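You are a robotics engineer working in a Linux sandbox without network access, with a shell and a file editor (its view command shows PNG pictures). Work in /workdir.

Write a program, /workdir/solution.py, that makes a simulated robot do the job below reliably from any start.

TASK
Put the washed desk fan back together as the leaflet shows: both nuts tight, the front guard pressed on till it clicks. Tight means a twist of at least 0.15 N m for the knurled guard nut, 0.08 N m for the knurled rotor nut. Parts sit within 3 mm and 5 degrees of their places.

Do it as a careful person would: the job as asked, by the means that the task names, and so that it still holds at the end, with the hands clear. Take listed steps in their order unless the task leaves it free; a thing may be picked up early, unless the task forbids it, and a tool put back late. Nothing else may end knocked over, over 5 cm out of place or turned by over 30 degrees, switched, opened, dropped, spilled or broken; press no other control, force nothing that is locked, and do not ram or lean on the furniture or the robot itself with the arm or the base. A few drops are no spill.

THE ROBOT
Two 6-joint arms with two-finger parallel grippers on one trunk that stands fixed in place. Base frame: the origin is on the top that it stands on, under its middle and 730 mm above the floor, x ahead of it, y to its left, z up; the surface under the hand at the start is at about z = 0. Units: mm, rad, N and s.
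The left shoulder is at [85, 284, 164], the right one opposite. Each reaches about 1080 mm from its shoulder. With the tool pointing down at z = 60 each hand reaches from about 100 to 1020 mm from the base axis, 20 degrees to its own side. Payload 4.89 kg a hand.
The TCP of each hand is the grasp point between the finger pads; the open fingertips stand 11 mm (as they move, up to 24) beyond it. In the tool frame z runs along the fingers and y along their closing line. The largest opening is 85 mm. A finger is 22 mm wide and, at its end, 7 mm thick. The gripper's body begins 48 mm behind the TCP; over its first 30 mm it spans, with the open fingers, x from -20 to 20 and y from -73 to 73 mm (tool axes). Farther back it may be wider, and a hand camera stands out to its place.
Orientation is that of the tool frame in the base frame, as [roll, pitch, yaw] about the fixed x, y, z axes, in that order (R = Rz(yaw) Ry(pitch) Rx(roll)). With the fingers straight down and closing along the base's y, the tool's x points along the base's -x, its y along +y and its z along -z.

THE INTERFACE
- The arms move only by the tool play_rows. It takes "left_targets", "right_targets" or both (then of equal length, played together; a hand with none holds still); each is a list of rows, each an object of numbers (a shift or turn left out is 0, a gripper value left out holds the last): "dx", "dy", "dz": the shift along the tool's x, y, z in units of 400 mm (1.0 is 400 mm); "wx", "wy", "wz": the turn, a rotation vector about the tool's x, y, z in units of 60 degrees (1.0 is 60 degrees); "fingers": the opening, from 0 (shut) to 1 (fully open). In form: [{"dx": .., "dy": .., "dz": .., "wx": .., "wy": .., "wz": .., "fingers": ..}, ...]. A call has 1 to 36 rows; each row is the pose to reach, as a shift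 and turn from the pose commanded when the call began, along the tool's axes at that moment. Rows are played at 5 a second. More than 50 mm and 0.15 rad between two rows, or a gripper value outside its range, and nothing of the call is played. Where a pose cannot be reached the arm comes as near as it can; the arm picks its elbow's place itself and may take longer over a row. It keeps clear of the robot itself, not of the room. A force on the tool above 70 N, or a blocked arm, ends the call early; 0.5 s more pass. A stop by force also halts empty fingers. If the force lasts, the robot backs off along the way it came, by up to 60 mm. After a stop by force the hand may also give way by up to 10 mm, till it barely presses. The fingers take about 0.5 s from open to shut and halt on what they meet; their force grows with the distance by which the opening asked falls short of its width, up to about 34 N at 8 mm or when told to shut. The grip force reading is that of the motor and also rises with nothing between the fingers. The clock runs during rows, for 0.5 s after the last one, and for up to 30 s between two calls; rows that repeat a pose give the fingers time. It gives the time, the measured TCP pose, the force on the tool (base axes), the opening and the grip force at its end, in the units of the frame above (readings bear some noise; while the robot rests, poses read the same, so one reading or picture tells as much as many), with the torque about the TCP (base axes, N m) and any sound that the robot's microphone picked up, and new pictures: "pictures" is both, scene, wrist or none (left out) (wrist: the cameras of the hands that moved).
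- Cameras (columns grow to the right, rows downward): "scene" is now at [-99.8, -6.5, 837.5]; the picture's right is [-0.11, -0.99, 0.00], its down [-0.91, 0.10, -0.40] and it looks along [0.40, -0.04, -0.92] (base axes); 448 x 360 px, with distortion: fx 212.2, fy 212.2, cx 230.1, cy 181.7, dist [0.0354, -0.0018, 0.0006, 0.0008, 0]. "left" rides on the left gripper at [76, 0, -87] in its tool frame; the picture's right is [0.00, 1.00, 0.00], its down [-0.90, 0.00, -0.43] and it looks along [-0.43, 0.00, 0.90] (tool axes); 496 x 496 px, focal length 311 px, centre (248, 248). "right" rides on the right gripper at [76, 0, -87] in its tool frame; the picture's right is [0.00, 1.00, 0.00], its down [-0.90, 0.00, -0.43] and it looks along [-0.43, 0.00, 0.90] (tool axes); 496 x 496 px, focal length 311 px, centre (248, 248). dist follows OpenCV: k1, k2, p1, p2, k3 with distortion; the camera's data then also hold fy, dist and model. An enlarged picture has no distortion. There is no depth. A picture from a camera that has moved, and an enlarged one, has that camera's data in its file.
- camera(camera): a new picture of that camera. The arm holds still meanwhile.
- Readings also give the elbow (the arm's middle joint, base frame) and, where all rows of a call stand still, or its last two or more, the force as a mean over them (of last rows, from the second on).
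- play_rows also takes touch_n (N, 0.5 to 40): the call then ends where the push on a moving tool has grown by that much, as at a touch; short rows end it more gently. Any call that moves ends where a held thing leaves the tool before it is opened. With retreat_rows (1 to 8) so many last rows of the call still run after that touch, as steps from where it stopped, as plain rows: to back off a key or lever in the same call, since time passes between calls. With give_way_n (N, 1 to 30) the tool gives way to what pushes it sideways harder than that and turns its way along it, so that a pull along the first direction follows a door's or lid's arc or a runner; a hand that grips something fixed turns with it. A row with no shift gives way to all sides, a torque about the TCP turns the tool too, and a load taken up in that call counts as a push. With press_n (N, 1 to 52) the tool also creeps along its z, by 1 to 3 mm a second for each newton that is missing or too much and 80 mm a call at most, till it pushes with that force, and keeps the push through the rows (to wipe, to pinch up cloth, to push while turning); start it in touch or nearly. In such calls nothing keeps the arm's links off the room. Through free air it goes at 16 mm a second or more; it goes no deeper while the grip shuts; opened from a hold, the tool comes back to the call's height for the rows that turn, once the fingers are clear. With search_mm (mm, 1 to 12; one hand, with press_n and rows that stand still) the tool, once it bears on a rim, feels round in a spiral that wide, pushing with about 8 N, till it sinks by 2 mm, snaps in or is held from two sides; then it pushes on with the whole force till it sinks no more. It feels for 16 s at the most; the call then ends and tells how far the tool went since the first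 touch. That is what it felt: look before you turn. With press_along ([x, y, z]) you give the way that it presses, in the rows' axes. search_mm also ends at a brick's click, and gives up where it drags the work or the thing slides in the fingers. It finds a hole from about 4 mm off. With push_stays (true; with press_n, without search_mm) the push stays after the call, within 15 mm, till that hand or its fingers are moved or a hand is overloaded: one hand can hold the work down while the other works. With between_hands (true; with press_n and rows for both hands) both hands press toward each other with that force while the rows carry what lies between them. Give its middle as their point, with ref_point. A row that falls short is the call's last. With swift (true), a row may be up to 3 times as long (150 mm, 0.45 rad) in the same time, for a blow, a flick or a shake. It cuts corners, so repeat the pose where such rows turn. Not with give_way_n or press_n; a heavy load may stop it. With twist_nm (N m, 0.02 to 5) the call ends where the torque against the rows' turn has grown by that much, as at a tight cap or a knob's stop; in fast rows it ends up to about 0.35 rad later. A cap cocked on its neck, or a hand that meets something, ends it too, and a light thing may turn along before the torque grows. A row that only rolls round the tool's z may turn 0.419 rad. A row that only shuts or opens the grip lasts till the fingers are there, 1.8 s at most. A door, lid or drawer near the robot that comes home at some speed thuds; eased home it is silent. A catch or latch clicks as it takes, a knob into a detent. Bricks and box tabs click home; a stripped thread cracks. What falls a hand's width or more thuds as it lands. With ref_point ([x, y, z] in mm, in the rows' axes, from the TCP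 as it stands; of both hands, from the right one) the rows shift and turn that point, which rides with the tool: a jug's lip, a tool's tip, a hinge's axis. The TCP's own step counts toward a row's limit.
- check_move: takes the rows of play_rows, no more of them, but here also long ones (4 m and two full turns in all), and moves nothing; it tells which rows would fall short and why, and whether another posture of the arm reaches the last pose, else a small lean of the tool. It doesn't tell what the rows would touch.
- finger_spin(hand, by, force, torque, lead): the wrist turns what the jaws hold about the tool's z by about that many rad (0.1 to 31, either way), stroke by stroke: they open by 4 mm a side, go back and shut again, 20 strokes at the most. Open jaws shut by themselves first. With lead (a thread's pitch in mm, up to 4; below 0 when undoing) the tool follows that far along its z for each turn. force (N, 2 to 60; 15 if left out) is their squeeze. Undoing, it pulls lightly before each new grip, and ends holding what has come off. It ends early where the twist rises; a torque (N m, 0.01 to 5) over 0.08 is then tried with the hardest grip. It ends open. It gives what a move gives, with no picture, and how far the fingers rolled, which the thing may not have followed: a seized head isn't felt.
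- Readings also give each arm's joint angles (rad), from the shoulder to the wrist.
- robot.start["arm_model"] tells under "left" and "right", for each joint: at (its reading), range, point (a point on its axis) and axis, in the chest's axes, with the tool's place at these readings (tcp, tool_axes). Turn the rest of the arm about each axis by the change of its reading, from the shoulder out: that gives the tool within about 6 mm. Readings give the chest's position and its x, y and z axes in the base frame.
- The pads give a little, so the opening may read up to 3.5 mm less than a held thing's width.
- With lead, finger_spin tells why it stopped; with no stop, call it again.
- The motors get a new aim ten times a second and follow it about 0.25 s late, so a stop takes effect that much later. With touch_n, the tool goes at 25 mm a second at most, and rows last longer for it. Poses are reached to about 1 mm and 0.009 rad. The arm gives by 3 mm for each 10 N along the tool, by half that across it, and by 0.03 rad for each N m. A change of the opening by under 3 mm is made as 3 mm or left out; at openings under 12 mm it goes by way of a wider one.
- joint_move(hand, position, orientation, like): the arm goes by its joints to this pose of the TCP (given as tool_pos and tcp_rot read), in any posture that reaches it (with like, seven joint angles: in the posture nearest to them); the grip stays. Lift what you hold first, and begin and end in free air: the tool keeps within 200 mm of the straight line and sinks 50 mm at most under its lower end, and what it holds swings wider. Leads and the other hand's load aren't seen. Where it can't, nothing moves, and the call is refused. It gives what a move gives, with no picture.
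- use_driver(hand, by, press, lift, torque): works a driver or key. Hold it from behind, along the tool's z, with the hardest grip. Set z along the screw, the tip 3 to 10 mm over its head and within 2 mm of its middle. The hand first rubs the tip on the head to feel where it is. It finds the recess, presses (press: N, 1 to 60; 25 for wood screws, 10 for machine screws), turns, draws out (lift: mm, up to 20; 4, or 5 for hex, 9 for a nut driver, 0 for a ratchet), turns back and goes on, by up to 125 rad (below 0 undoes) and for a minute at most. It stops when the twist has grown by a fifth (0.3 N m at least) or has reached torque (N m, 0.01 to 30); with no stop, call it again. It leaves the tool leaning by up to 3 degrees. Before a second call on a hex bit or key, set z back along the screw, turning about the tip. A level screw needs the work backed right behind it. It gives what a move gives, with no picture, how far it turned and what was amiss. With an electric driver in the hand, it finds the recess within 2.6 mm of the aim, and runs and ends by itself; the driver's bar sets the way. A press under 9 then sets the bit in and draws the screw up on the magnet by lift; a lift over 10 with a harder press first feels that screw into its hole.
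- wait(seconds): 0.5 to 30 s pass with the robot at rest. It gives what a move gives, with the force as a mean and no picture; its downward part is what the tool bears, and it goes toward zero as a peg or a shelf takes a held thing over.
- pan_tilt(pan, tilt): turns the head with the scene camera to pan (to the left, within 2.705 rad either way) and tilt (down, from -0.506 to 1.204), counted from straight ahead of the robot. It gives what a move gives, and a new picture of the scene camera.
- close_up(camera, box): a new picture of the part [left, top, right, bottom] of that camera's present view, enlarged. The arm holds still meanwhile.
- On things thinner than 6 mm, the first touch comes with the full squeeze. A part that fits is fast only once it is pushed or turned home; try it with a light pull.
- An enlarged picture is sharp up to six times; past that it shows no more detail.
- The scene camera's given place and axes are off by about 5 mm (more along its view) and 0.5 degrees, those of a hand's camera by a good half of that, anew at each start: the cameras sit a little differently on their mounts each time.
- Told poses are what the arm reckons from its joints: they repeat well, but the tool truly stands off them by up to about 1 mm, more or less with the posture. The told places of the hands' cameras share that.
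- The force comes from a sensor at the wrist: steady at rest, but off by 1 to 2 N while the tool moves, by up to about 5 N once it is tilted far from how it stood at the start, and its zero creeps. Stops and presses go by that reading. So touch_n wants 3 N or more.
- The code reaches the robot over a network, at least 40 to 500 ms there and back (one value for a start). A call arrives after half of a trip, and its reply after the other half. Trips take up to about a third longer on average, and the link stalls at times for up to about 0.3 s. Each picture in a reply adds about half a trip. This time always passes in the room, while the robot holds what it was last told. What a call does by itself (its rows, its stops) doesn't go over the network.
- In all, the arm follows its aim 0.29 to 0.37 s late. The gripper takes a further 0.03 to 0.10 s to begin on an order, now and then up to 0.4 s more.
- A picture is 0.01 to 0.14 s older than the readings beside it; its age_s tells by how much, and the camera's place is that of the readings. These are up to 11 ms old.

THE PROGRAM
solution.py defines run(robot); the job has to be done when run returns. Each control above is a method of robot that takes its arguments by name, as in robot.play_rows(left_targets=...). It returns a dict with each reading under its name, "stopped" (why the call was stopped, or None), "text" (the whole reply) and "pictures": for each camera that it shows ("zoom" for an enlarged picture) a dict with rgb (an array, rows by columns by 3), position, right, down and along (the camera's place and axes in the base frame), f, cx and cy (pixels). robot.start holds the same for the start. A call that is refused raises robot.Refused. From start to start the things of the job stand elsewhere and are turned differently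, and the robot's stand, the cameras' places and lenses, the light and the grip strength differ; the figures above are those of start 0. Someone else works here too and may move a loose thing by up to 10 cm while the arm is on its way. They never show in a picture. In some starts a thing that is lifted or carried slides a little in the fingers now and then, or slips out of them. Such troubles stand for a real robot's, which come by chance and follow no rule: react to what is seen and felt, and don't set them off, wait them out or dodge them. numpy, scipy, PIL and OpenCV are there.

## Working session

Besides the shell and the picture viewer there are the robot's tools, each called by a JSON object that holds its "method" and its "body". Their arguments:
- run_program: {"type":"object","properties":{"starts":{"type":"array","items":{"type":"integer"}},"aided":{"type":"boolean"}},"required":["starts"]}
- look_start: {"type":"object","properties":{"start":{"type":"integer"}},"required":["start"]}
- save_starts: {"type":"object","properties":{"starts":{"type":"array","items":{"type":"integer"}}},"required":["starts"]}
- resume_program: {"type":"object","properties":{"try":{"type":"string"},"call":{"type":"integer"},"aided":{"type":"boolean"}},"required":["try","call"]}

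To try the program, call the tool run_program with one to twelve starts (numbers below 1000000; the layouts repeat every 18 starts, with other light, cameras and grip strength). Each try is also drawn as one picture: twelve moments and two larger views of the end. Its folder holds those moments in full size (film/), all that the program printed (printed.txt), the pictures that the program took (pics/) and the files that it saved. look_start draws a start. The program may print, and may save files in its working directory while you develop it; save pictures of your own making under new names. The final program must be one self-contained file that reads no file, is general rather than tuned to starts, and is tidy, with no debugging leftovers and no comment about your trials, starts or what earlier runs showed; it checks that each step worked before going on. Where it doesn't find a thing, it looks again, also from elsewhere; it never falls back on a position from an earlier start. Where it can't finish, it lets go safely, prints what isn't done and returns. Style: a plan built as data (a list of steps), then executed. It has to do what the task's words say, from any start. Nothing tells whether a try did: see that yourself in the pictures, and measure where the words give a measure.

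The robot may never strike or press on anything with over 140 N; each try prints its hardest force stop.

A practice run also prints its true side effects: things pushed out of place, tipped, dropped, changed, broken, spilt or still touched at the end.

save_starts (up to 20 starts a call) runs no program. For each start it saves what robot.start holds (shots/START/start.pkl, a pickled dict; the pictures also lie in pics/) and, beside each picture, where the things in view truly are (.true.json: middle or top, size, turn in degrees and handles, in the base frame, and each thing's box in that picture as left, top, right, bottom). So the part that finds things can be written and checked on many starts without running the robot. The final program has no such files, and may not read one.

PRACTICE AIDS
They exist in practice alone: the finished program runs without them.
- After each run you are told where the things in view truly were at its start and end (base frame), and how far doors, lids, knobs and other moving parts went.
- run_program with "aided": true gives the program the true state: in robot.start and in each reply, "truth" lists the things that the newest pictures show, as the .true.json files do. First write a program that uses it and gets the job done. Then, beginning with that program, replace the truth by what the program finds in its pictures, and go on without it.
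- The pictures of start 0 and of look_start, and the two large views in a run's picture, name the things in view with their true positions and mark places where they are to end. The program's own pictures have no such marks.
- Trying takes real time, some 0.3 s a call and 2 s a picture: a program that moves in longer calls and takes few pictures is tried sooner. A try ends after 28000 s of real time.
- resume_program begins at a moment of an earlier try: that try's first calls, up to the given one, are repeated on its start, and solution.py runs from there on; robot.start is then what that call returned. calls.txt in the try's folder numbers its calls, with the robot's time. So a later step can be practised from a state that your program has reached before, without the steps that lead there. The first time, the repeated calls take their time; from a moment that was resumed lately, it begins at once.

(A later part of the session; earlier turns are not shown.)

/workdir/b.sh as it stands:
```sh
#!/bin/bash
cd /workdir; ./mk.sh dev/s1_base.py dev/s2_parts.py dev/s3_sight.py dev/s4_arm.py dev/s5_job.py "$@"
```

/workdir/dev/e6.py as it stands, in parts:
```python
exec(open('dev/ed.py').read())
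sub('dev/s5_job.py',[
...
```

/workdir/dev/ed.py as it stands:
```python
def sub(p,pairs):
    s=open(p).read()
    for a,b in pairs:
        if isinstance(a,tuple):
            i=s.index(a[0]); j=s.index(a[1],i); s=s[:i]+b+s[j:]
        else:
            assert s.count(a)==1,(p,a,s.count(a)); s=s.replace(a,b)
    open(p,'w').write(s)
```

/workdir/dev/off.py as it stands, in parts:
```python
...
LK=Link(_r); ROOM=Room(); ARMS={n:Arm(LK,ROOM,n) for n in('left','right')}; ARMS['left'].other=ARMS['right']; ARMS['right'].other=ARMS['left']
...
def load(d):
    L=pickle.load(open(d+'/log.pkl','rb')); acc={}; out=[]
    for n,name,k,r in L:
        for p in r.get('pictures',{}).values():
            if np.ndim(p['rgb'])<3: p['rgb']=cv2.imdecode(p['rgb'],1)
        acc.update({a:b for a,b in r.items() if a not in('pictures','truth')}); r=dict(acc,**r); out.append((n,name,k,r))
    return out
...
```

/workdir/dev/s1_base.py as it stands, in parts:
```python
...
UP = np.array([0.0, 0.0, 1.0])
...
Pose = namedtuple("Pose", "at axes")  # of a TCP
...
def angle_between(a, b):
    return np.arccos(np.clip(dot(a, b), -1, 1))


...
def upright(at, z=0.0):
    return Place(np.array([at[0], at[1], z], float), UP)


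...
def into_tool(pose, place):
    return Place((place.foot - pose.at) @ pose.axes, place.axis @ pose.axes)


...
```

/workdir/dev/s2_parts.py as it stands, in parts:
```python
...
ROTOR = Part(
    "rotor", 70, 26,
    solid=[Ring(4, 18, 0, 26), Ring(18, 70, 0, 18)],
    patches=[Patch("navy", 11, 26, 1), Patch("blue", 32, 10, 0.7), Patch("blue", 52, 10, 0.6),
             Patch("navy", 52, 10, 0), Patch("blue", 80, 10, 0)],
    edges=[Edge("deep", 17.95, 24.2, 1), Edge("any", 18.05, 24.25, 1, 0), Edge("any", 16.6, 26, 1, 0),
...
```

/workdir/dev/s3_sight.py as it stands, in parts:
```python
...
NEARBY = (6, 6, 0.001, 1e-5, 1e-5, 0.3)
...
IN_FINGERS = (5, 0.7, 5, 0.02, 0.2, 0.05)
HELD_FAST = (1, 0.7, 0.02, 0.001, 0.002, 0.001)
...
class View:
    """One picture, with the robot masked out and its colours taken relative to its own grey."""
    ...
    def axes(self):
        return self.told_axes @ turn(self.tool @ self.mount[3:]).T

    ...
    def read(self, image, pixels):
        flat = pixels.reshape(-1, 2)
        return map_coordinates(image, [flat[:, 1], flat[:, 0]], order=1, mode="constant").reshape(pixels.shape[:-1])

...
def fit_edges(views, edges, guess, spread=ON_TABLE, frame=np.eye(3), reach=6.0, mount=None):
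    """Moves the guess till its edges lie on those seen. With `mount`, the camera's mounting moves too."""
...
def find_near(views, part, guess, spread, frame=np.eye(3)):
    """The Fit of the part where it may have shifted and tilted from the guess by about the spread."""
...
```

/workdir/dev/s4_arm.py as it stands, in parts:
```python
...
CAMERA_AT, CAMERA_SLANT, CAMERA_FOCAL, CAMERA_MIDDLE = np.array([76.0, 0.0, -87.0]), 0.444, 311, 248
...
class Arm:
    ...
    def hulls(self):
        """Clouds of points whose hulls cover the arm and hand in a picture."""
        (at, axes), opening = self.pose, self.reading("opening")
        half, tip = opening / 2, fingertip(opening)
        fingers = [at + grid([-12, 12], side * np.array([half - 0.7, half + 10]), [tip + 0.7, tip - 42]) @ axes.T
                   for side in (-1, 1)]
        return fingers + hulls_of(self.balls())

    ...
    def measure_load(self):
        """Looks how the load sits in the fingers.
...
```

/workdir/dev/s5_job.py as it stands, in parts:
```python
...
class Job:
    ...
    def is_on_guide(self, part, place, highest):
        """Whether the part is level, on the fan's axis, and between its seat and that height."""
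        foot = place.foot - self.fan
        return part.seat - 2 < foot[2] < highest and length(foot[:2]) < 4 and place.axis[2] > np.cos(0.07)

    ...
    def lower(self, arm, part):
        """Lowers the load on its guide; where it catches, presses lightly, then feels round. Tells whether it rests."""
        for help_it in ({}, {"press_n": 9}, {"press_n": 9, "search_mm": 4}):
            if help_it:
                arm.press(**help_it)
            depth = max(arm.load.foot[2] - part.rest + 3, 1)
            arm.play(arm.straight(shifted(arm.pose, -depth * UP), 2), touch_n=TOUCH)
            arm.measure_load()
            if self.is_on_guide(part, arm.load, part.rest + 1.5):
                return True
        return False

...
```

{"method": "run_program", "body": {"starts": [89,90,91,92,93,94,95,96,97,98,99,100], "aided": false}}

```text
start 89: the program ran to its end; ended at 1074 s after 408 calls; force stops 0; side effects: none; picture: runs/048_start89/film.png
truly, at the start (base frame, mm): desk fan stand middle [368.0, -11.0, 83.0], turned 144.0 degrees; white back guard middle [360.0, 199.0, 20.0], turned -82.0 degrees; fan rotor middle [442.0, -453.0, 13.0], turned -55.0 degrees; knurled guard nut middle [255.0, 343.0, 7.0], turned -66.0 degrees; knurled rotor nut middle [417.0, 358.0, 10.0], turned -48.0 degrees; blue front guard middle [440.0, -237.0, 30.0], turned 86.0 degrees; leaflet middle [613.0, 140.0, 133.0], turned -90.0 degrees; domino middle [630.0, -265.0, 4.0], turned 10.0 degrees; domino middle [650.0, -200.0, 4.0], turned -69.0 degrees; domino middle [645.0, -130.0, 4.0], turned -122.0 degrees; domino middle [690.0, -245.0, 4.0], turned -20.0 degrees; domino middle [705.0, -185.0, 4.0], turned -104.0 degrees; harmonica middle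 [590.0, -415.0, 11.0], turned -98.0 degrees; domino middle [700.0, -115.0, 4.0], turned -82.0 degrees; domino middle [705.0, -310.0, 4.0], turned 5.0 degrees; pack of cards middle [680.0, -380.0, 10.0], turned -78.0 degrees
truly, at the end (base frame, mm): desk fan stand middle [361.0, -9.0, 83.0], turned 142.0 degrees; white back guard middle [361.0, -9.0, 125.0], turned -114.0 degrees; fan rotor middle [367.0, -8.0, 140.0], turned 7.0 degrees; knurled guard nut middle [361.0, -9.0, 114.0], turned -146.0 degrees; knurled rotor nut middle [361.0, -9.0, 163.0], turned -108.0 degrees; blue front guard middle [361.0, -9.0, 168.0], turned 116.0 degrees
The fan is together.

start 90: the program ran to its end; ended at 973 s after 488 calls; force stops 0; side effects: none; picture: runs/048_start90/film.png
truly, at the start (base frame, mm): desk fan stand middle [326.0, 62.0, 83.0], turned 120.0 degrees; white back guard middle [265.0, 250.0, 20.0], turned -90.0 degrees; fan rotor middle [215.0, -360.0, 13.0], turned -164.0 degrees; knurled rotor nut middle [269.0, 405.0, 10.0], turned 94.0 degrees; blue front guard middle [234.0, -133.0, 30.0], turned -90.0 degrees; leaflet middle [524.0, 255.0, 133.0], turned -90.0 degrees; domino middle [550.0, -150.0, 4.0], turned -69.0 degrees; domino middle [530.0, -215.0, 4.0], turned 10.0 degrees; domino middle [590.0, -195.0, 4.0], turned -20.0 degrees; domino middle [605.0, -135.0, 4.0], turned -104.0 degrees; domino middle [545.0, -80.0, 4.0], turned -122.0 degrees; domino middle [605.0, -260.0, 4.0], turned 5.0 degrees; domino middle [600.0, -65.0, 4.0], turned -82.0 degrees; pack of cards middle [580.0, -330.0, 10.0], turned -78.0 degrees; harmonica middle [490.0, -365.0, 11.0], turned -98.0 degrees; succulent middle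 [575.0, -450.0, 53.0], turned -90.0 degrees
truly, at the end (base frame, mm): desk fan stand middle [319.0, 65.0, 83.0], turned 120.0 degrees; white back guard middle [320.0, 65.0, 125.0], turned -121.0 degrees; fan rotor middle [318.0, 59.0, 140.0], turned -105.0 degrees; knurled guard nut middle [319.0, 65.0, 114.0], turned -158.0 degrees; knurled rotor nut middle [319.0, 65.0, 163.0], turned 19.0 degrees; blue front guard middle [320.0, 65.0, 168.0], turned -77.0 degrees; leaflet middle [524.0, 255.0, 133.0], turned -90.0 degrees; harmonica middle [490.0, -365.0, 11.0], turned -98.0 degrees
back guard: the back guard left the fingers
The fan is together.

start 91: the program ran to its end; ended at 895 s after 464 calls; force stops 0; side effects: none; picture: runs/048_start91/film.png
truly, at the start (base frame, mm): desk fan stand middle [260.0, 127.0, 83.0], turned -93.0 degrees; white back guard middle [225.0, 304.0, 20.0], turned -84.0 degrees; fan rotor middle [137.0, -270.0, 13.0], turned -94.0 degrees; knurled rotor nut middle [279.0, 487.0, 10.0], turned -4.0 degrees; blue front guard middle [269.0, -68.0, 30.0], turned -96.0 degrees; leaflet middle [519.0, 254.0, 133.0], turned -86.0 degrees; nail brush middle [545.0, 605.0, 17.0], turned -10.0 degrees; domino middle [545.0, -30.0, 4.0], turned -122.0 degrees; domino middle [550.0, -100.0, 4.0], turned -69.0 degrees; domino middle [600.0, -15.0, 4.0], turned -82.0 degrees; domino middle [530.0, -165.0, 4.0], turned 10.0 degrees; domino middle [605.0, -85.0, 4.0], turned -104.0 degrees; domino middle [590.0, -145.0, 4.0], turned -20.0 degrees
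truly, at the end (base frame, mm): desk fan stand middle [257.0, 130.0, 83.0], turned -93.0 degrees; white back guard middle [256.0, 129.0, 125.0], turned -142.0 degrees; fan rotor middle [260.0, 123.0, 140.0], turned -63.0 degrees; knurled guard nut middle [257.0, 130.0, 114.0], turned -164.0 degrees; knurled rotor nut middle [257.0, 130.0, 163.0], turned -93.0 degrees; blue front guard middle [256.0, 129.0, 168.0], turned -82.0 degrees; leaflet middle [519.0, 254.0, 133.0], turned -86.0 degrees; stand fan plug middle [649.0, -590.0, 190.0], turned -90.0 degrees; harmonica middle [490.0, -315.0, 11.0], turned -98.0 degrees
The fan is together.

start 92: the program ran to its end; ended at 849 s after 400 calls; force stops 0; side effects: none; picture: runs/048_start92/film.png
truly, at the start (base frame, mm): desk fan stand middle [323.0, 64.0, 83.0], turned -90.0 degrees; white back guard middle [290.0, 245.0, 20.0], turned -87.0 degrees; fan rotor middle [382.0, -373.0, 13.0], turned -24.0 degrees; knurled rotor nut middle [370.0, 433.0, 10.0], turned -60.0 degrees; blue front guard middle [328.0, -142.0, 30.0], turned -114.0 degrees; leaflet middle [525.0, 265.0, 133.0], turned -89.0 degrees; nail brush middle [595.0, 555.0, 17.0], turned -10.0 degrees; domino middle [595.0, -80.0, 4.0], turned -122.0 degrees; domino middle [600.0, -150.0, 4.0], turned -69.0 degrees; domino middle [580.0, -215.0, 4.0], turned 10.0 degrees; domino middle [650.0, -65.0, 4.0], turned -82.0 degrees; domino middle [655.0, -135.0, 4.0], turned -104.0 degrees; domino middle [640.0, -195.0, 4.0], turned -20.0 degrees; domino middle [655.0, -260.0, 4.0], turned 5.0 degrees; harmonica middle [540.0, -365.0, 11.0], turned -98.0 degrees
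truly, at the end (base frame, mm): desk fan stand middle [319.0, 66.0, 83.0], turned -90.0 degrees; white back guard middle [320.0, 66.0, 125.0], turned -116.0 degrees; fan rotor middle [325.0, 70.0, 140.0], turned 36.0 degrees; knurled guard nut middle [319.0, 66.0, 114.0], turned -53.0 degrees; knurled rotor nut middle [319.0, 66.0, 163.0], turned -119.0 degrees; blue front guard middle [320.0, 66.0, 168.0], turned -84.0 degrees; leaflet middle [525.0, 265.0, 133.0], turned -89.0 degrees
The fan is together.

start 93: the program ran to its end; ended at 1190 s after 605 calls; force stops 0; side effects: none; picture: runs/048_start93/film.png
truly, at the start (base frame, mm): desk fan stand middle [215.0, 7.0, 83.0], turned -88.0 degrees; white back guard middle [271.0, 208.0, 20.0], turned -90.0 degrees; fan rotor middle [214.0, -400.0, 13.0], turned -101.0 degrees; knurled guard nut middle [112.0, 230.0, 7.0], turned -118.0 degrees; knurled rotor nut middle [293.0, 381.0, 10.0], turned -19.0 degrees; blue front guard middle [307.0, -181.0, 30.0], turned -90.0 degrees; leaflet middle [485.0, 160.0, 133.0], turned -92.0 degrees; domino middle [550.0, -200.0, 4.0], turned -69.0 degrees; domino middle [545.0, -130.0, 4.0], turned -122.0 degrees; domino middle [605.0, -185.0, 4.0], turned -104.0 degrees; domino middle [530.0, -265.0, 4.0], turned 10.0 degrees; domino middle [600.0, -115.0, 4.0], turned -82.0 degrees; domino middle [590.0, -245.0, 4.0], turned -20.0 degrees; nail brush middle [545.0, 505.0, 17.0], turned -10.0 degrees; domino middle [605.0, -310.0, 4.0], turned 5.0 degrees; pack of cards middle [580.0, -380.0, 10.0], turned -78.0 degrees
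truly, at the end (base frame, mm): desk fan stand middle [212.0, 12.0, 83.0], turned -86.0 degrees; white back guard middle [212.0, 11.0, 125.0], turned -132.0 degrees; fan rotor middle [218.0, 8.0, 140.0], turned -30.0 degrees; knurled guard nut middle [212.0, 12.0, 114.0], turned -146.0 degrees; knurled rotor nut middle [212.0, 12.0, 163.0], turned -92.0 degrees; blue front guard middle [212.0, 11.0, 168.0], turned -60.0 degrees; leaflet middle [485.0, 160.0, 133.0], turned -92.0 degrees
rotor: the rotor does not go on
rotor: the rotor left the fingers
The fan is together.

start 94: the program ran to its end; ended at 988 s after 424 calls; force stops 0; side effects: none; picture: runs/048_start94/film.png
truly, at the start (base frame, mm): desk fan stand middle [209.0, -51.0, 83.0], turned 174.0 degrees; white back guard middle [195.0, 150.0, 20.0], turned -75.0 degrees; knurled guard nut middle [250.0, 327.0, 7.0], turned -81.0 degrees; knurled rotor nut middle [361.0, 295.0, 10.0], turned -147.0 degrees; blue front guard middle [260.0, -248.0, 30.0], turned -87.0 degrees; succulent middle [575.0, -550.0, 53.0], turned -90.0 degrees; pack of cards middle [580.0, -430.0, 10.0], turned -78.0 degrees; harmonica middle [490.0, -465.0, 11.0], turned -98.0 degrees; domino middle [605.0, -360.0, 4.0], turned 5.0 degrees; leaflet middle [506.0, 199.0, 133.0], turned -90.0 degrees; domino middle [530.0, -315.0, 4.0], turned 10.0 degrees; domino middle [590.0, -295.0, 4.0], turned -20.0 degrees; domino middle [550.0, -250.0, 4.0], turned -69.0 degrees; domino middle [605.0, -235.0, 4.0], turned -104.0 degrees; stand fan cord middle [570.0, -792.0, 26.0]; domino middle [545.0, -180.0, 4.0], turned -122.0 degrees
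truly, at the end (base frame, mm): desk fan stand middle [206.0, -46.0, 83.0], turned 172.0 degrees; white back guard middle [205.0, -47.0, 125.0], turned -120.0 degrees; fan rotor middle [210.0, -41.0, 140.0], turned 49.0 degrees; knurled guard nut middle [206.0, -46.0, 114.0], turned -139.0 degrees; knurled rotor nut middle [206.0, -46.0, 163.0], turned 154.0 degrees; blue front guard middle [205.0, -47.0, 168.0], turned -42.0 degrees; leaflet middle [506.0, 199.0, 133.0], turned -90.0 degrees
The fan is together.

start 95: the program ran to its end; ended at 907 s after 390 calls; force stops 0; side effects: none; picture: runs/048_start95/film.png
truly, at the start (base frame, mm): desk fan stand middle [470.0, -84.0, 83.0], turned -178.0 degrees; white back guard middle [318.0, 296.0, 20.0], turned -79.0 degrees; fan rotor middle [396.0, -298.0, 13.0], turned -72.0 degrees; knurled guard nut middle [297.0, 460.0, 7.0], turned -88.0 degrees; knurled rotor nut middle [390.0, 429.0, 10.0], turned 9.0 degrees; blue front guard middle [234.0, -63.0, 30.0], turned -72.0 degrees; leaflet middle [543.0, 344.0, 133.0], turned -88.0 degrees; harmonica middle [540.0, -315.0, 11.0], turned -98.0 degrees; pack of cards middle [630.0, -280.0, 10.0], turned -78.0 degrees; domino middle [580.0, -165.0, 4.0], turned 10.0 degrees; domino middle [655.0, -210.0, 4.0], turned 5.0 degrees; domino middle [640.0, -145.0, 4.0], turned -20.0 degrees; succulent middle [625.0, -400.0, 53.0], turned -90.0 degrees; domino middle [600.0, -100.0, 4.0], turned -69.0 degrees; domino middle [655.0, -85.0, 4.0], turned -104.0 degrees; domino middle [595.0, -30.0, 4.0], turned -122.0 degrees
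truly, at the end (base frame, mm): desk fan stand middle [466.0, -81.0, 83.0], turned -177.0 degrees; white back guard middle [466.0, -80.0, 125.0], turned -142.0 degrees; fan rotor middle [471.0, -85.0, 140.0], turned -43.0 degrees; knurled guard nut middle [466.0, -81.0, 114.0], turned -175.0 degrees; knurled rotor nut middle [466.0, -81.0, 163.0], turned -62.0 degrees; blue front guard middle [466.0, -80.0, 168.0], turned -87.0 degrees; leaflet middle [543.0, 344.0, 133.0], turned -88.0 degrees
The fan is together.

start 96: the program ran to its end; ended at 1079 s after 405 calls; force stops 0; side effects: none; picture: runs/048_start96/film.png
truly, at the start (base frame, mm): desk fan stand middle [233.0, -25.0, 83.0], turned -87.0 degrees; white back guard middle [265.0, 150.0, 20.0], turned -90.0 degrees; fan rotor middle [375.0, -505.0, 13.0], turned 89.0 degrees; knurled guard nut middle [221.0, 308.0, 7.0], turned 63.0 degrees; knurled rotor nut middle [300.0, 351.0, 10.0], turned -90.0 degrees; blue front guard middle [292.0, -280.0, 30.0], turned -91.0 degrees; leaflet middle [490.0, 172.0, 133.0], turned -91.0 degrees; pack of cards middle [580.0, -430.0, 10.0], turned -78.0 degrees; domino middle [530.0, -315.0, 4.0], turned 10.0 degrees; harmonica middle [490.0, -465.0, 11.0], turned -98.0 degrees; domino middle [605.0, -360.0, 4.0], turned 5.0 degrees; domino middle [590.0, -295.0, 4.0], turned -20.0 degrees; succulent middle [575.0, -550.0, 53.0], turned -90.0 degrees; domino middle [550.0, -250.0, 4.0], turned -69.0 degrees; domino middle [605.0, -235.0, 4.0], turned -104.0 degrees; domino middle [545.0, -180.0, 4.0], turned -122.0 degrees
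truly, at the end (base frame, mm): desk fan stand middle [231.0, -22.0, 83.0], turned -88.0 degrees; white back guard middle [230.0, -22.0, 125.0], turned -119.0 degrees; fan rotor middle [224.0, -22.0, 140.0], turned 178.0 degrees; knurled guard nut middle [231.0, -22.0, 114.0], turned 4.0 degrees; knurled rotor nut middle [231.0, -22.0, 163.0], turned -106.0 degrees; blue front guard middle [230.0, -22.0, 168.0], turned -46.0 degrees; leaflet middle [490.0, 172.0, 133.0], turned -91.0 degrees
The fan is together.

start 97: the program ran to its end; ended at 1064 s after 399 calls; force stops 0; side effects: none; picture: runs/048_start97/film.png
truly, at the start (base frame, mm): desk fan stand middle [258.0, 107.0, 83.0], turned -20.0 degrees; white back guard middle [265.0, 300.0, 20.0], turned -90.0 degrees; fan rotor middle [352.0, -345.0, 13.0], turned -30.0 degrees; knurled guard nut middle [187.0, 453.0, 7.0], turned -5.0 degrees; knurled rotor nut middle [328.0, 458.0, 10.0], turned -69.0 degrees; blue front guard middle [271.0, -109.0, 30.0], turned -95.0 degrees; leaflet middle [484.0, 278.0, 133.0], turned -84.0 degrees; domino middle [545.0, -30.0, 4.0], turned -122.0 degrees; domino middle [600.0, -15.0, 4.0], turned -82.0 degrees; domino middle [550.0, -100.0, 4.0], turned -69.0 degrees; domino middle [605.0, -85.0, 4.0], turned -104.0 degrees; domino middle [590.0, -145.0, 4.0], turned -20.0 degrees; domino middle [530.0, -165.0, 4.0], turned 10.0 degrees; domino middle [605.0, -210.0, 4.0], turned 5.0 degrees; pack of cards middle [580.0, -280.0, 10.0], turned -78.0 degrees; harmonica middle [490.0, -315.0, 11.0], turned -98.0 degrees
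truly, at the end (base frame, mm): desk fan stand middle [253.0, 110.0, 83.0], turned -19.0 degrees; white back guard middle [253.0, 110.0, 125.0], turned -132.0 degrees; fan rotor middle [259.0, 114.0, 140.0], turned 46.0 degrees; knurled guard nut middle [253.0, 110.0, 114.0], turned -46.0 degrees; knurled rotor nut middle [253.0, 110.0, 163.0], turned -144.0 degrees; blue front guard middle [253.0, 110.0, 168.0], turned -65.0 degrees; leaflet middle [484.0, 278.0, 133.0], turned -84.0 degrees; stand fan plug middle [649.0, -590.0, 190.0], turned -90.0 degrees; harmonica middle [490.0, -315.0, 11.0], turned -98.0 degrees
The fan is together.

start 98: the program ran to its end; ended at 907 s after 433 calls; force stops 0; side effects: none; picture: runs/048_start98/film.png
truly, at the start (base frame, mm): desk fan stand middle [292.0, 114.0, 83.0], turned -67.0 degrees; white back guard middle [265.0, 300.0, 20.0], turned -90.0 degrees; fan rotor middle [213.0, -330.0, 13.0], turned 24.0 degrees; knurled guard nut middle [185.0, 459.0, 7.0], turned -139.0 degrees; knurled rotor nut middle [330.0, 425.0, 10.0], turned -122.0 degrees; blue front guard middle [202.0, -99.0, 30.0], turned -98.0 degrees; leaflet middle [512.0, 326.0, 133.0], turned -88.0 degrees; domino middle [550.0, -100.0, 4.0], turned -69.0 degrees; domino middle [530.0, -165.0, 4.0], turned 10.0 degrees; domino middle [590.0, -145.0, 4.0], turned -20.0 degrees; domino middle [605.0, -85.0, 4.0], turned -104.0 degrees; domino middle [545.0, -30.0, 4.0], turned -122.0 degrees; domino middle [605.0, -210.0, 4.0], turned 5.0 degrees; domino middle [600.0, -15.0, 4.0], turned -82.0 degrees; pack of cards middle [580.0, -280.0, 10.0], turned -78.0 degrees; harmonica middle [490.0, -315.0, 11.0],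 turned -98.0 degrees
truly, at the end (base frame, mm): desk fan stand middle [288.0, 117.0, 83.0], turned -67.0 degrees; white back guard middle [289.0, 117.0, 125.0], turned -137.0 degrees; fan rotor middle [288.0, 124.0, 140.0], turned 88.0 degrees; knurled guard nut middle [288.0, 117.0, 114.0], turned 134.0 degrees; knurled rotor nut middle [288.0, 117.0, 163.0], turned 179.0 degrees; blue front guard middle [289.0, 117.0, 168.0], turned -83.0 degrees; leaflet middle [512.0, 326.0, 133.0], turned -88.0 degrees; stand fan plug middle [649.0, -590.0, 190.0], turned -90.0 degrees; harmonica middle [490.0, -315.0, 11.0], turned -98.0 degrees
The fan is together.

start 99: the program ran to its end; ended at 1020 s after 414 calls; force stops 0; side effects: none; picture: runs/048_start99/film.png
truly, at the start (base frame, mm): desk fan stand middle [359.0, 13.0, 83.0], turned -104.0 degrees; white back guard middle [341.0, 199.0, 20.0], turned -89.0 degrees; fan rotor middle [426.0, -425.0, 13.0], turned -80.0 degrees; knurled guard nut middle [181.0, 294.0, 7.0], turned -95.0 degrees; knurled rotor nut middle [383.0, 398.0, 10.0], turned 125.0 degrees; blue front guard middle [428.0, -197.0, 30.0], turned -103.0 degrees; leaflet middle [625.0, 197.0, 133.0], turned -88.0 degrees; domino middle [630.0, -265.0, 4.0], turned 10.0 degrees; domino middle [650.0, -200.0, 4.0], turned -69.0 degrees; domino middle [645.0, -130.0, 4.0], turned -122.0 degrees; domino middle [690.0, -245.0, 4.0], turned -20.0 degrees; harmonica middle [590.0, -415.0, 11.0], turned -98.0 degrees; domino middle [705.0, -185.0, 4.0], turned -104.0 degrees; domino middle [705.0, -310.0, 4.0], turned 5.0 degrees; domino middle [700.0, -115.0, 4.0], turned -82.0 degrees; pack of cards middle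 [680.0, -380.0, 10.0], turned -78.0 degrees
truly, at the end (base frame, mm): desk fan stand middle [355.0, 17.0, 83.0], turned -104.0 degrees; white back guard middle [355.0, 17.0, 125.0], turned -120.0 degrees; fan rotor middle [361.0, 14.0, 140.0], turned -20.0 degrees; knurled guard nut middle [355.0, 17.0, 114.0], turned -137.0 degrees; knurled rotor nut middle [355.0, 17.0, 163.0], turned 80.0 degrees; blue front guard middle [355.0, 17.0, 168.0], turned -73.0 degrees
The fan is together.

start 100: the program ran to its end; ended at 1038 s after 420 calls; force stops 0; side effects: none; picture: runs/048_start100/film.png
truly, at the start (base frame, mm): desk fan stand middle [208.0, 6.0, 83.0], turned -20.0 degrees; white back guard middle [288.0, 207.0, 20.0], turned -88.0 degrees; fan rotor middle [373.0, -414.0, 13.0], turned -79.0 degrees; knurled rotor nut middle [332.0, 353.0, 10.0], turned 40.0 degrees; blue front guard middle [184.0, -204.0, 30.0], turned -94.0 degrees; leaflet middle [511.0, 231.0, 133.0], turned -84.0 degrees; domino middle [530.0, -265.0, 4.0], turned 10.0 degrees; domino middle [550.0, -200.0, 4.0], turned -69.0 degrees; domino middle [590.0, -245.0, 4.0], turned -20.0 degrees; domino middle [600.0, -115.0, 4.0], turned -82.0 degrees; domino middle [605.0, -310.0, 4.0], turned 5.0 degrees; domino middle [545.0, -130.0, 4.0], turned -122.0 degrees; domino middle [605.0, -185.0, 4.0], turned -104.0 degrees; pack of cards middle [580.0, -380.0, 10.0], turned -78.0 degrees; harmonica middle [490.0, -415.0, 11.0], turned -98.0 degrees; succulent middle [575.0, -500.0, 53.0], turned -90.0 degrees
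truly, at the end (base frame, mm): desk fan stand middle [207.0, 10.0, 83.0], turned -20.0 degrees; white back guard middle [206.0, 10.0, 125.0], turned -150.0 degrees; fan rotor middle [213.0, 10.0, 140.0], turned -4.0 degrees; knurled guard nut middle [207.0, 10.0, 114.0], turned -102.0 degrees; knurled rotor nut middle [207.0, 10.0, 163.0], turned -18.0 degrees; blue front guard middle [206.0, 10.0, 168.0], turned -64.0 degrees; leaflet middle [511.0, 231.0, 133.0], turned -84.0 degrees
The fan is together.
```

```bash
cd /workdir; cat dev/mt.py; ls runs/048_start93/film; cat runs/048_start93/printed.txt; python3 - <<'E'
import cv2,numpy as np,glob
ims=[]
for s in range(89,101):
    fs=sorted(glob.glob(f'runs/048_start{s}/pics/*.png'),key=lambda f:int(f.split('/')[-1].split('_')[0]))
    z=[f for f in fs if 'zoom' in f]
    im=cv2.resize(cv2.imread(z[-2]),(330,330)); cv2.putText(im,str(s),(5,22),0,.7,(0,255,255),2); ims.append(im)
cv2.imwrite('pics/a.png',np.vstack([np.hstack(ims[k:k+4]) for k in (0,4,8)]))
E
grep -c . runs/048_start93/calls.txt; sed -n 225,330p runs/048_start93/calls.txt | tr '\n' ';' | cut -c1-3000
```

```text
import sys,glob,cv2,numpy as np,os
run=sys.argv[1]; ns=[]
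for a in sys.argv[2].split(','):
    if '-' in a: lo,hi=map(int,a.split('-')); ns+=list(range(lo,hi+1))
    else: ns.append(int(a))
calls=[int(l.split()[0]) for l in open(f'/workdir/runs/{run}/calls.txt') if l.split()[3] in('camera','close_up','pan_tilt')]
fs=[f for f in glob.glob(f'/workdir/runs/{run}/pics/*.png') if not os.path.basename(f).startswith('000')]
fs.sort(key=lambda f:int(os.path.basename(f).split('_')[0])); print(len(calls),len(fs))
fs=[(c,f) for c,f in zip(calls,fs) if c in ns]
S=int(sys.argv[3]) if len(sys.argv)>3 else 220; cols=int(sys.argv[4]) if len(sys.argv)>4 else 6
M=np.zeros((S*((len(fs)+cols-1)//cols),S*cols,3),np.uint8)
for k,(c,f) in enumerate(fs):
    im=cv2.resize(cv2.imread(f),(S,S),interpolation=cv2.INTER_AREA); cv2.putText(im,f'{c} '+os.path.basename(f)[:-4],(3,14),0,.45,(0,255,255),1); M[k//cols*S:k//cols*S+S,k%cols*S:k%cols*S+S]=im
cv2.imwrite('/workdir/pics/a.png',M); print(len(fs))
00_0s.png
01_30s.png
02_72s.png
03_93s.png
04_136s.png
05_195s.png
06_369s.png
07_530s.png
08_730s.png
09_856s.png
10_1038s.png
11_1190s.png
rotor: the rotor does not go on
rotor: the rotor left the fingers
The fan is together.
605
225 467.7 s play_rows;226 469.1 s play_rows;227 469.2 s close_up;228 469.5 s close_up;229 472.1 s play_rows;230 472.3 s check_move;231 476.4 s play_rows;232 476.6 s close_up;233 479.2 s play_rows;234 479.3 s close_up;235 480.9 s play_rows;236 482.3 s play_rows;237 483.7 s play_rows;238 483.9 s close_up;239 484.9 s check_move;240 487.1 s play_rows;241 487.2 s close_up;242 489.7 s play_rows;243 491.7 s play_rows;244 493.1 s play_rows;245 494.4 s play_rows;246 495.9 s play_rows;247 496.1 s check_move;248 498.3 s play_rows;249 498.4 s close_up;250 501.1 s play_rows;251 501.2 s close_up;252 503.3 s play_rows;253 504.6 s play_rows;254 504.8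 s close_up;255 505.5 s check_move;256 511.2 s play_rows;257 513.0 s play_rows;258 513.1 s close_up;259 514.9 s play_rows;260 516.5 s play_rows;261 516.6 s close_up;262 518.4 s play_rows;263 519.6 s play_rows;264 520.7 s play_rows;265 525.6 s play_rows;266 525.8 s close_up;267 528.7 s play_rows;268 529.9 s play_rows;269 531.1 s play_rows;270 531.2 s close_up;271 549.2 s play_rows;272 550.3 s play_rows;273 551.5 s play_rows;274 551.6 s close_up;275 554.8 s play_rows;276 555.0 s close_up;277 556.6 s play_rows;278 557.8 s play_rows;279 559.1 s play_rows;280 559.3 s close_up;281 562.2 s play_rows;282 563.4 s play_rows;283 564.6 s play_rows;284 564.7 s close_up;285 571.0 s play_rows;286 572.2 s play_rows;287 573.4 s play_rows;288 573.5 s close_up;289 576.7 s play_rows;290 576.9 s check_move;291 578.0 s play_rows;292 579.4 s play_rows;293 580.0 s check_move;294 585.4 s play_rows;295 587.0 s play_rows;296 588.5 s play_rows;297 588.7 s check_move;298 591.0 s play_rows;299 592.8 s play_rows;300 592.9 s check_move;301 594.1 s play_rows;302 594.2 s camera;303 594.5 s camera;304 594.9 s close_up;305 595.2 s close_up;306 596.0 s close_up;307 596.2 s close_up;308 597.6 s close_up;309 598.8 s close_up;310 599.2 s close_up;311 599.9 s close_up;312 600.2 s close_up;313 601.0 s check_move;314 606.6 s play_rows;315 608.0 s play_rows;316 608.1 s close_up;317 608.4 s close_up;318 608.6 s check_move;319 614.2 s play_rows;320 615.6 s play_rows;321 615.7 s close_up;322 616.0 s close_up;323 618.7 s play_rows;324 618.9 s check_move;325 623.0 s play_rows;326 624.2 s play_rows;327 624.3 s close_up;328 625.7 s close_up;329 626.1 s check_move;330 627.3 s play_rows;
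```

View /workdir/pics/a.png

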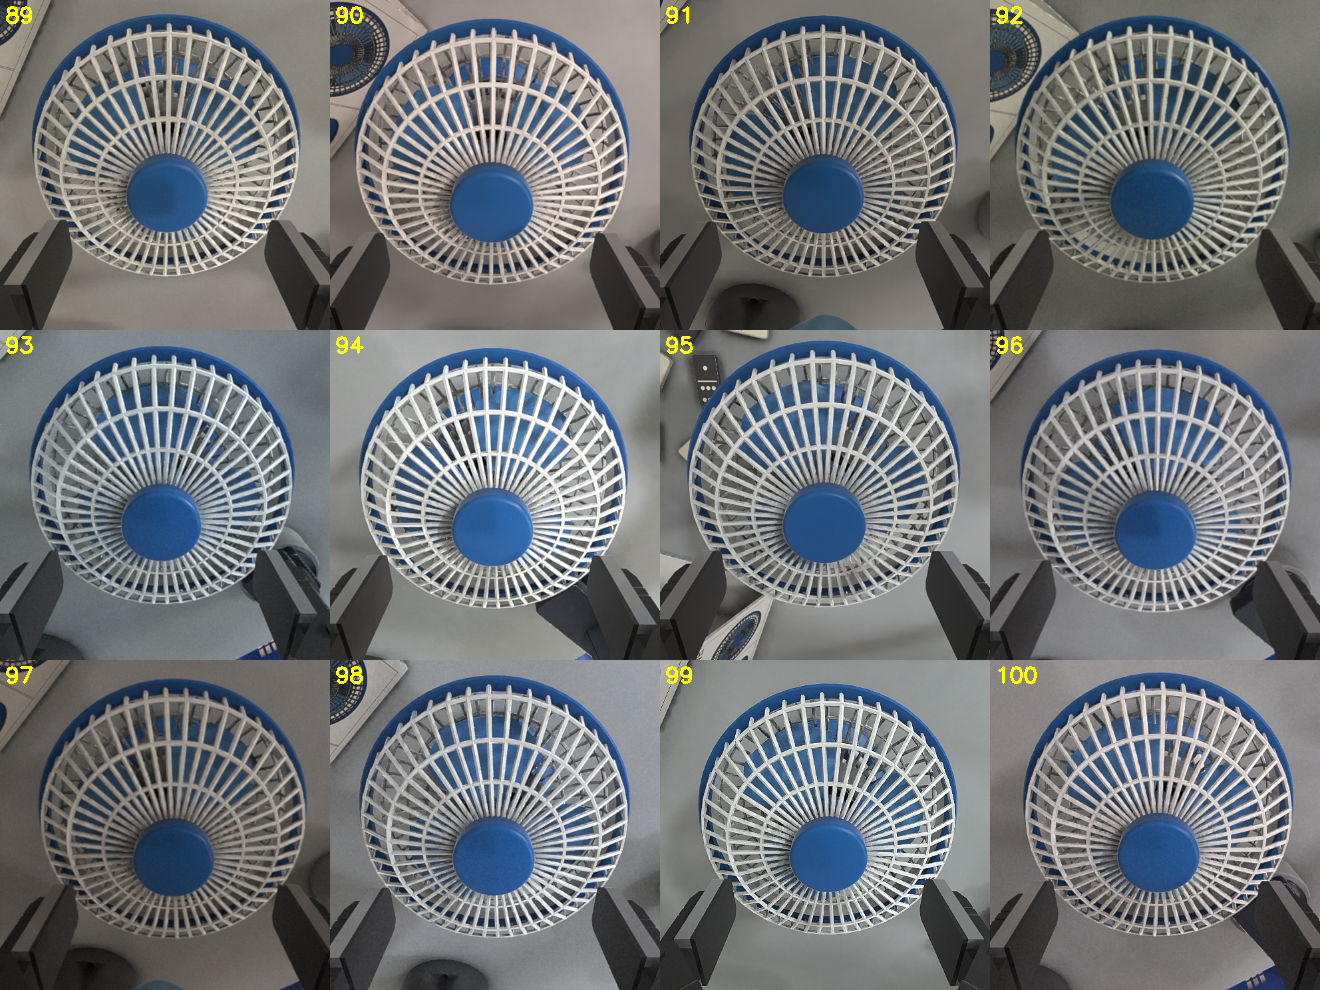

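View /workdir/runs/048_start93/film.png

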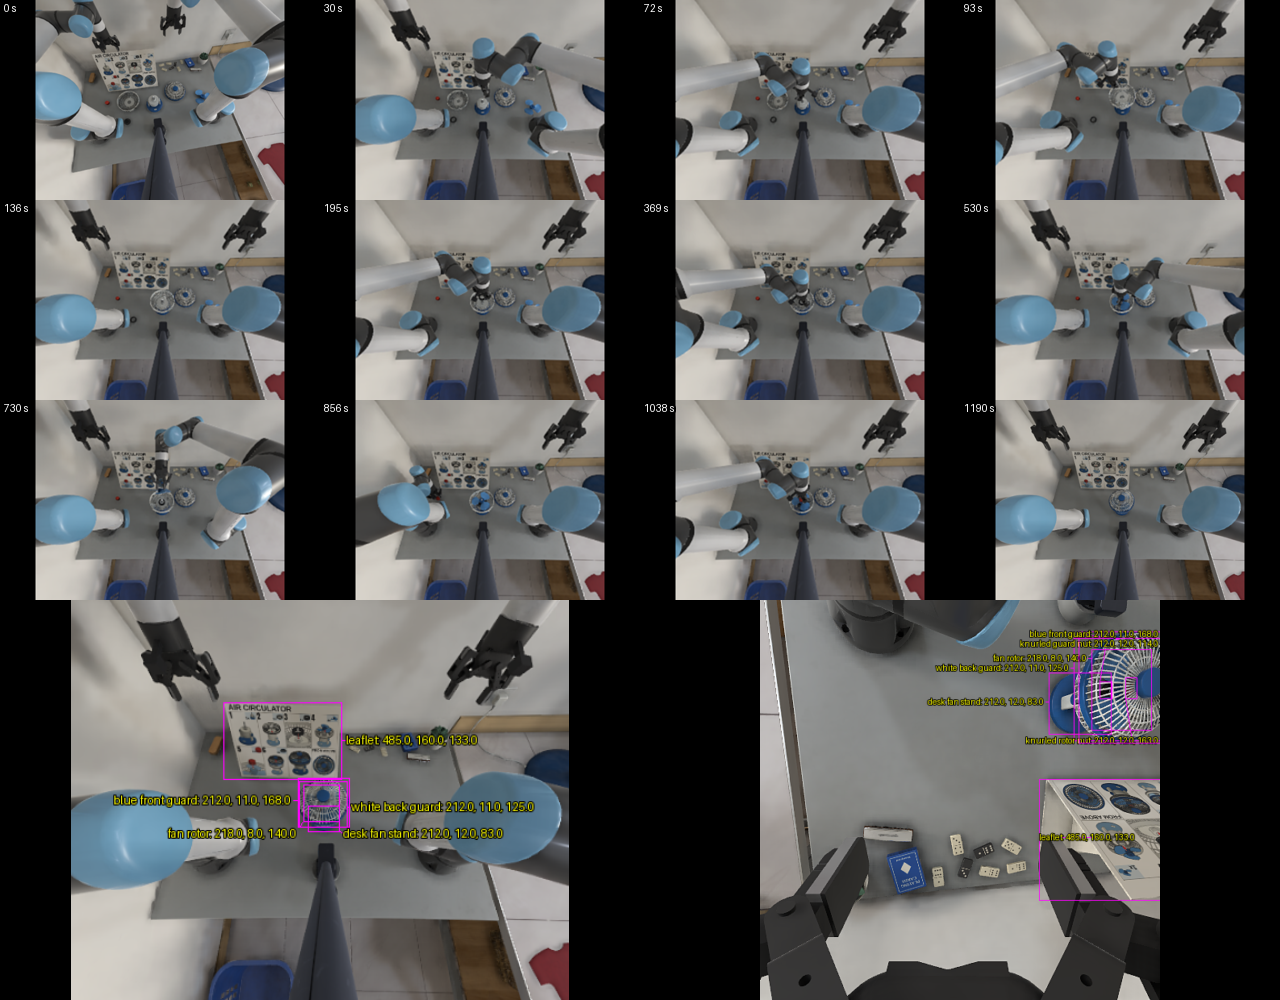

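```bash
cd /workdir; python3 dev/mt.py 048_start93 249-290 260 5
```

```text
231 231
12
```

View /workdir/pics/a.png

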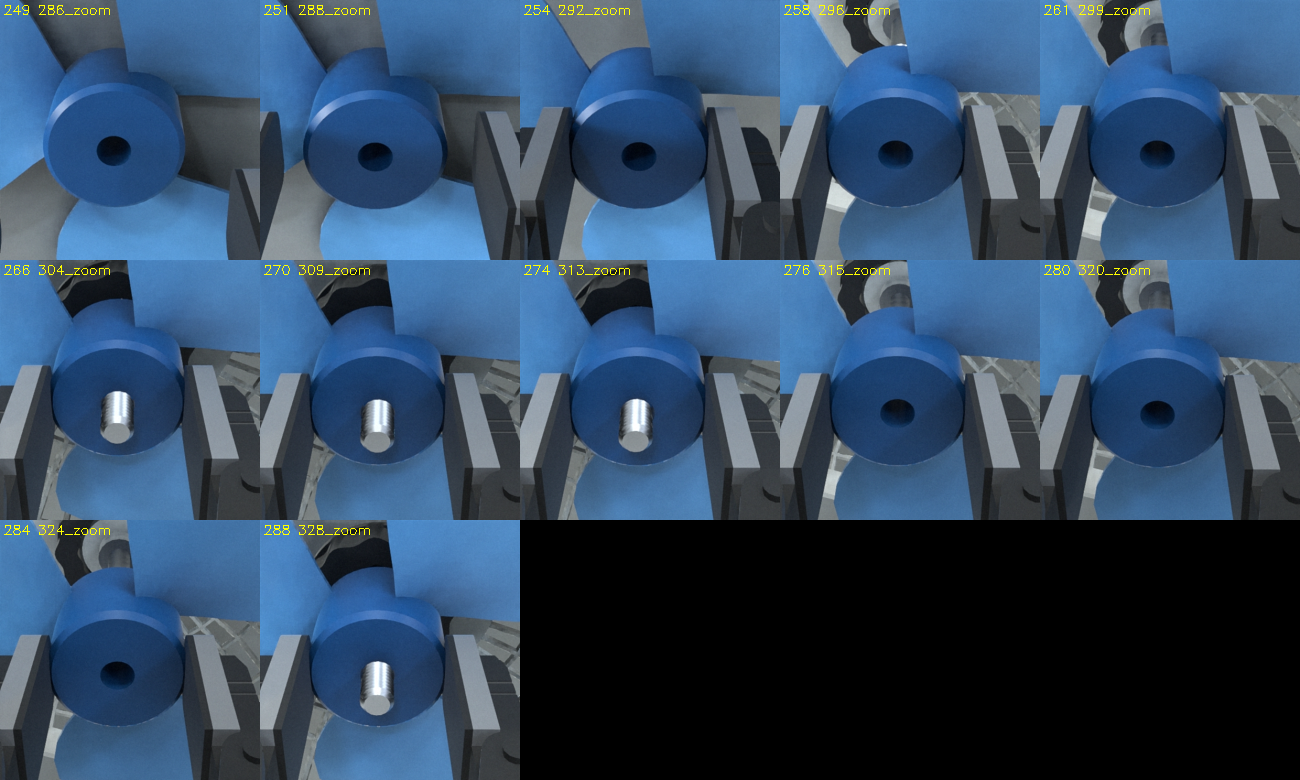

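```bash
cd /workdir; cat > dev/t68.py <<'E'
exec(open('/workdir/dev/off.py').read())
import json
d='/workdir/runs/048_start93/pics/'
C=np.array([[0,1,0],[-np.cos(CAMERA_SLANT),0,-np.sin(CAMERA_SLANT)],[-np.sin(CAMERA_SLANT),0,np.cos(CAMERA_SLANT)]])
def get(n,opening=35):
    p=json.load(open(d+f'{n}_zoom.json')); p['rgb']=cv2.imread(d+f'{n}_zoom.png')[...,::-1]
    W=np.array([p['right'],p['down'],p['along']]); ax=Rotation.from_matrix(W.T@C).as_matrix(); pose=Pose(np.array(p['position'])-ax@CAMERA_AT,ax)
    LK.readings.update(right_tool_pos=pose.at,right_tcp_rot=Rotation.from_matrix(ax).as_euler('xyz'),right_opening=opening)
    return pose,View(p,ARMS['right'].hulls(),130,ax)
pose,v=get(288,50); f=find_near([v],ROTOR,upright(pose.at),NEARBY); print(pose.at,f); ih=into_tool(pose,f.place)
arm=ARMS['right']; arm.held=ROTOR; arm.in_hand=ih
for n in (292,296,299,304,309,313,315,320,324,328):
    pose,v=get(n); arm.views_of=lambda *a:[v]; b=arm.load
    fit=fit_edges([v],ROTOR.edges,b,HELD_FAST,pose.axes,2.5); sl=find_near([v],ROTOR,b,IN_FINGERS,pose.axes)
    arm.measure_load(); print(n,'tcp',pose.at,round(np.degrees(angle_between(pose.axes[:,2],-UP)),1),'load',arm.load.foot,round(np.degrees(angle_between(arm.load.axis,UP)),1),'in hand',arm.in_hand.foot,round(fit.support,2),round(sl.support,2))
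E
OMP_NUM_THREADS=1 python3 dev/t68.py
```

```text
[ 341.03 -439.67   41.13] Fit(place=Place(foot=array([ 340.14, -443.18,   -0.  ]), axis=array([ 0., -0.,  1.])), support=np.float32(0.8931798))
292 tcp [ 341.04 -439.36   76.44] 0.3 load [ 339.99 -442.54   35.31] 0.0 in hand [ 1.09 -3.36 41.12] 0.86 0.87
296 tcp [214.75  10.99 228.02] 0.4 load [217.62   9.24 186.88] 0.2 in hand [ 1.13 -3.41 41.12] 0.82 0.82
299 tcp [213.89  12.1  212.26] 0.3 load [216.75  10.01 171.14] 0.4 in hand [ 1.1  -3.39 41.12] 0.82 0.85
304 tcp [214.19  12.12 173.27] 0.3 load [217.37  11.62 124.28] 5.5 in hand [-0.55 -3.3  48.98] 0.39 0.71
309 tcp [214.31  12.1  173.26] 0.3 load [216.72   9.55 127.24] 2.6 in hand [ 1.64 -3.07 46.02] 0.72 0.83
313 tcp [214.23  11.97 172.82] 0.6 load [216.55   9.37 126.8 ] 2.8 in hand [ 1.52 -3.09 46.02] 0.83 0.83
315 tcp [214.13  11.83 216.99] 0.4 load [216.4    9.54 170.96] 2.5 in hand [ 1.52 -3.04 46.02] 0.79 0.82
320 tcp [213.72  11.62 210.98] 2.7 load [216.87  11.53 164.95] 0.5 in hand [ 1.48 -3.03 46.02] 0.78 0.85
324 tcp [214.25  13.03 210.79] 2.5 load [217.2   12.83 164.74] 0.6 in hand [ 1.45 -3.08 46.02] 0.84 0.84
328 tcp [214.27  11.31 172.57] 1.4 load [216.93  10.18 126.51] 1.2 in hand [ 1.48 -3.15 46.02] 0.84 0.85
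```

```bash
cd /workdir; cat > /tmp/e.py <<'E'
exec(open('dev/ed.py').read())
sub('dev/s5_job.py',[('''            if self.is_on_guide(part, arm.load, part.rest + 1.5):
                return True
''','''            down_a_long_guide = arm.load.foot[2] < min(part.rest + 4, part.entry - 12)
            if down_a_long_guide or self.is_on_guide(part, arm.load, part.rest + 1.5):
                return True
''')])
E
python3 /tmp/e.py; ./b.sh; python3 dev/lint.py; ./b.sh dev/wrap.py
```

```text
unused def run
undefined set()
long [] lines 1564
```

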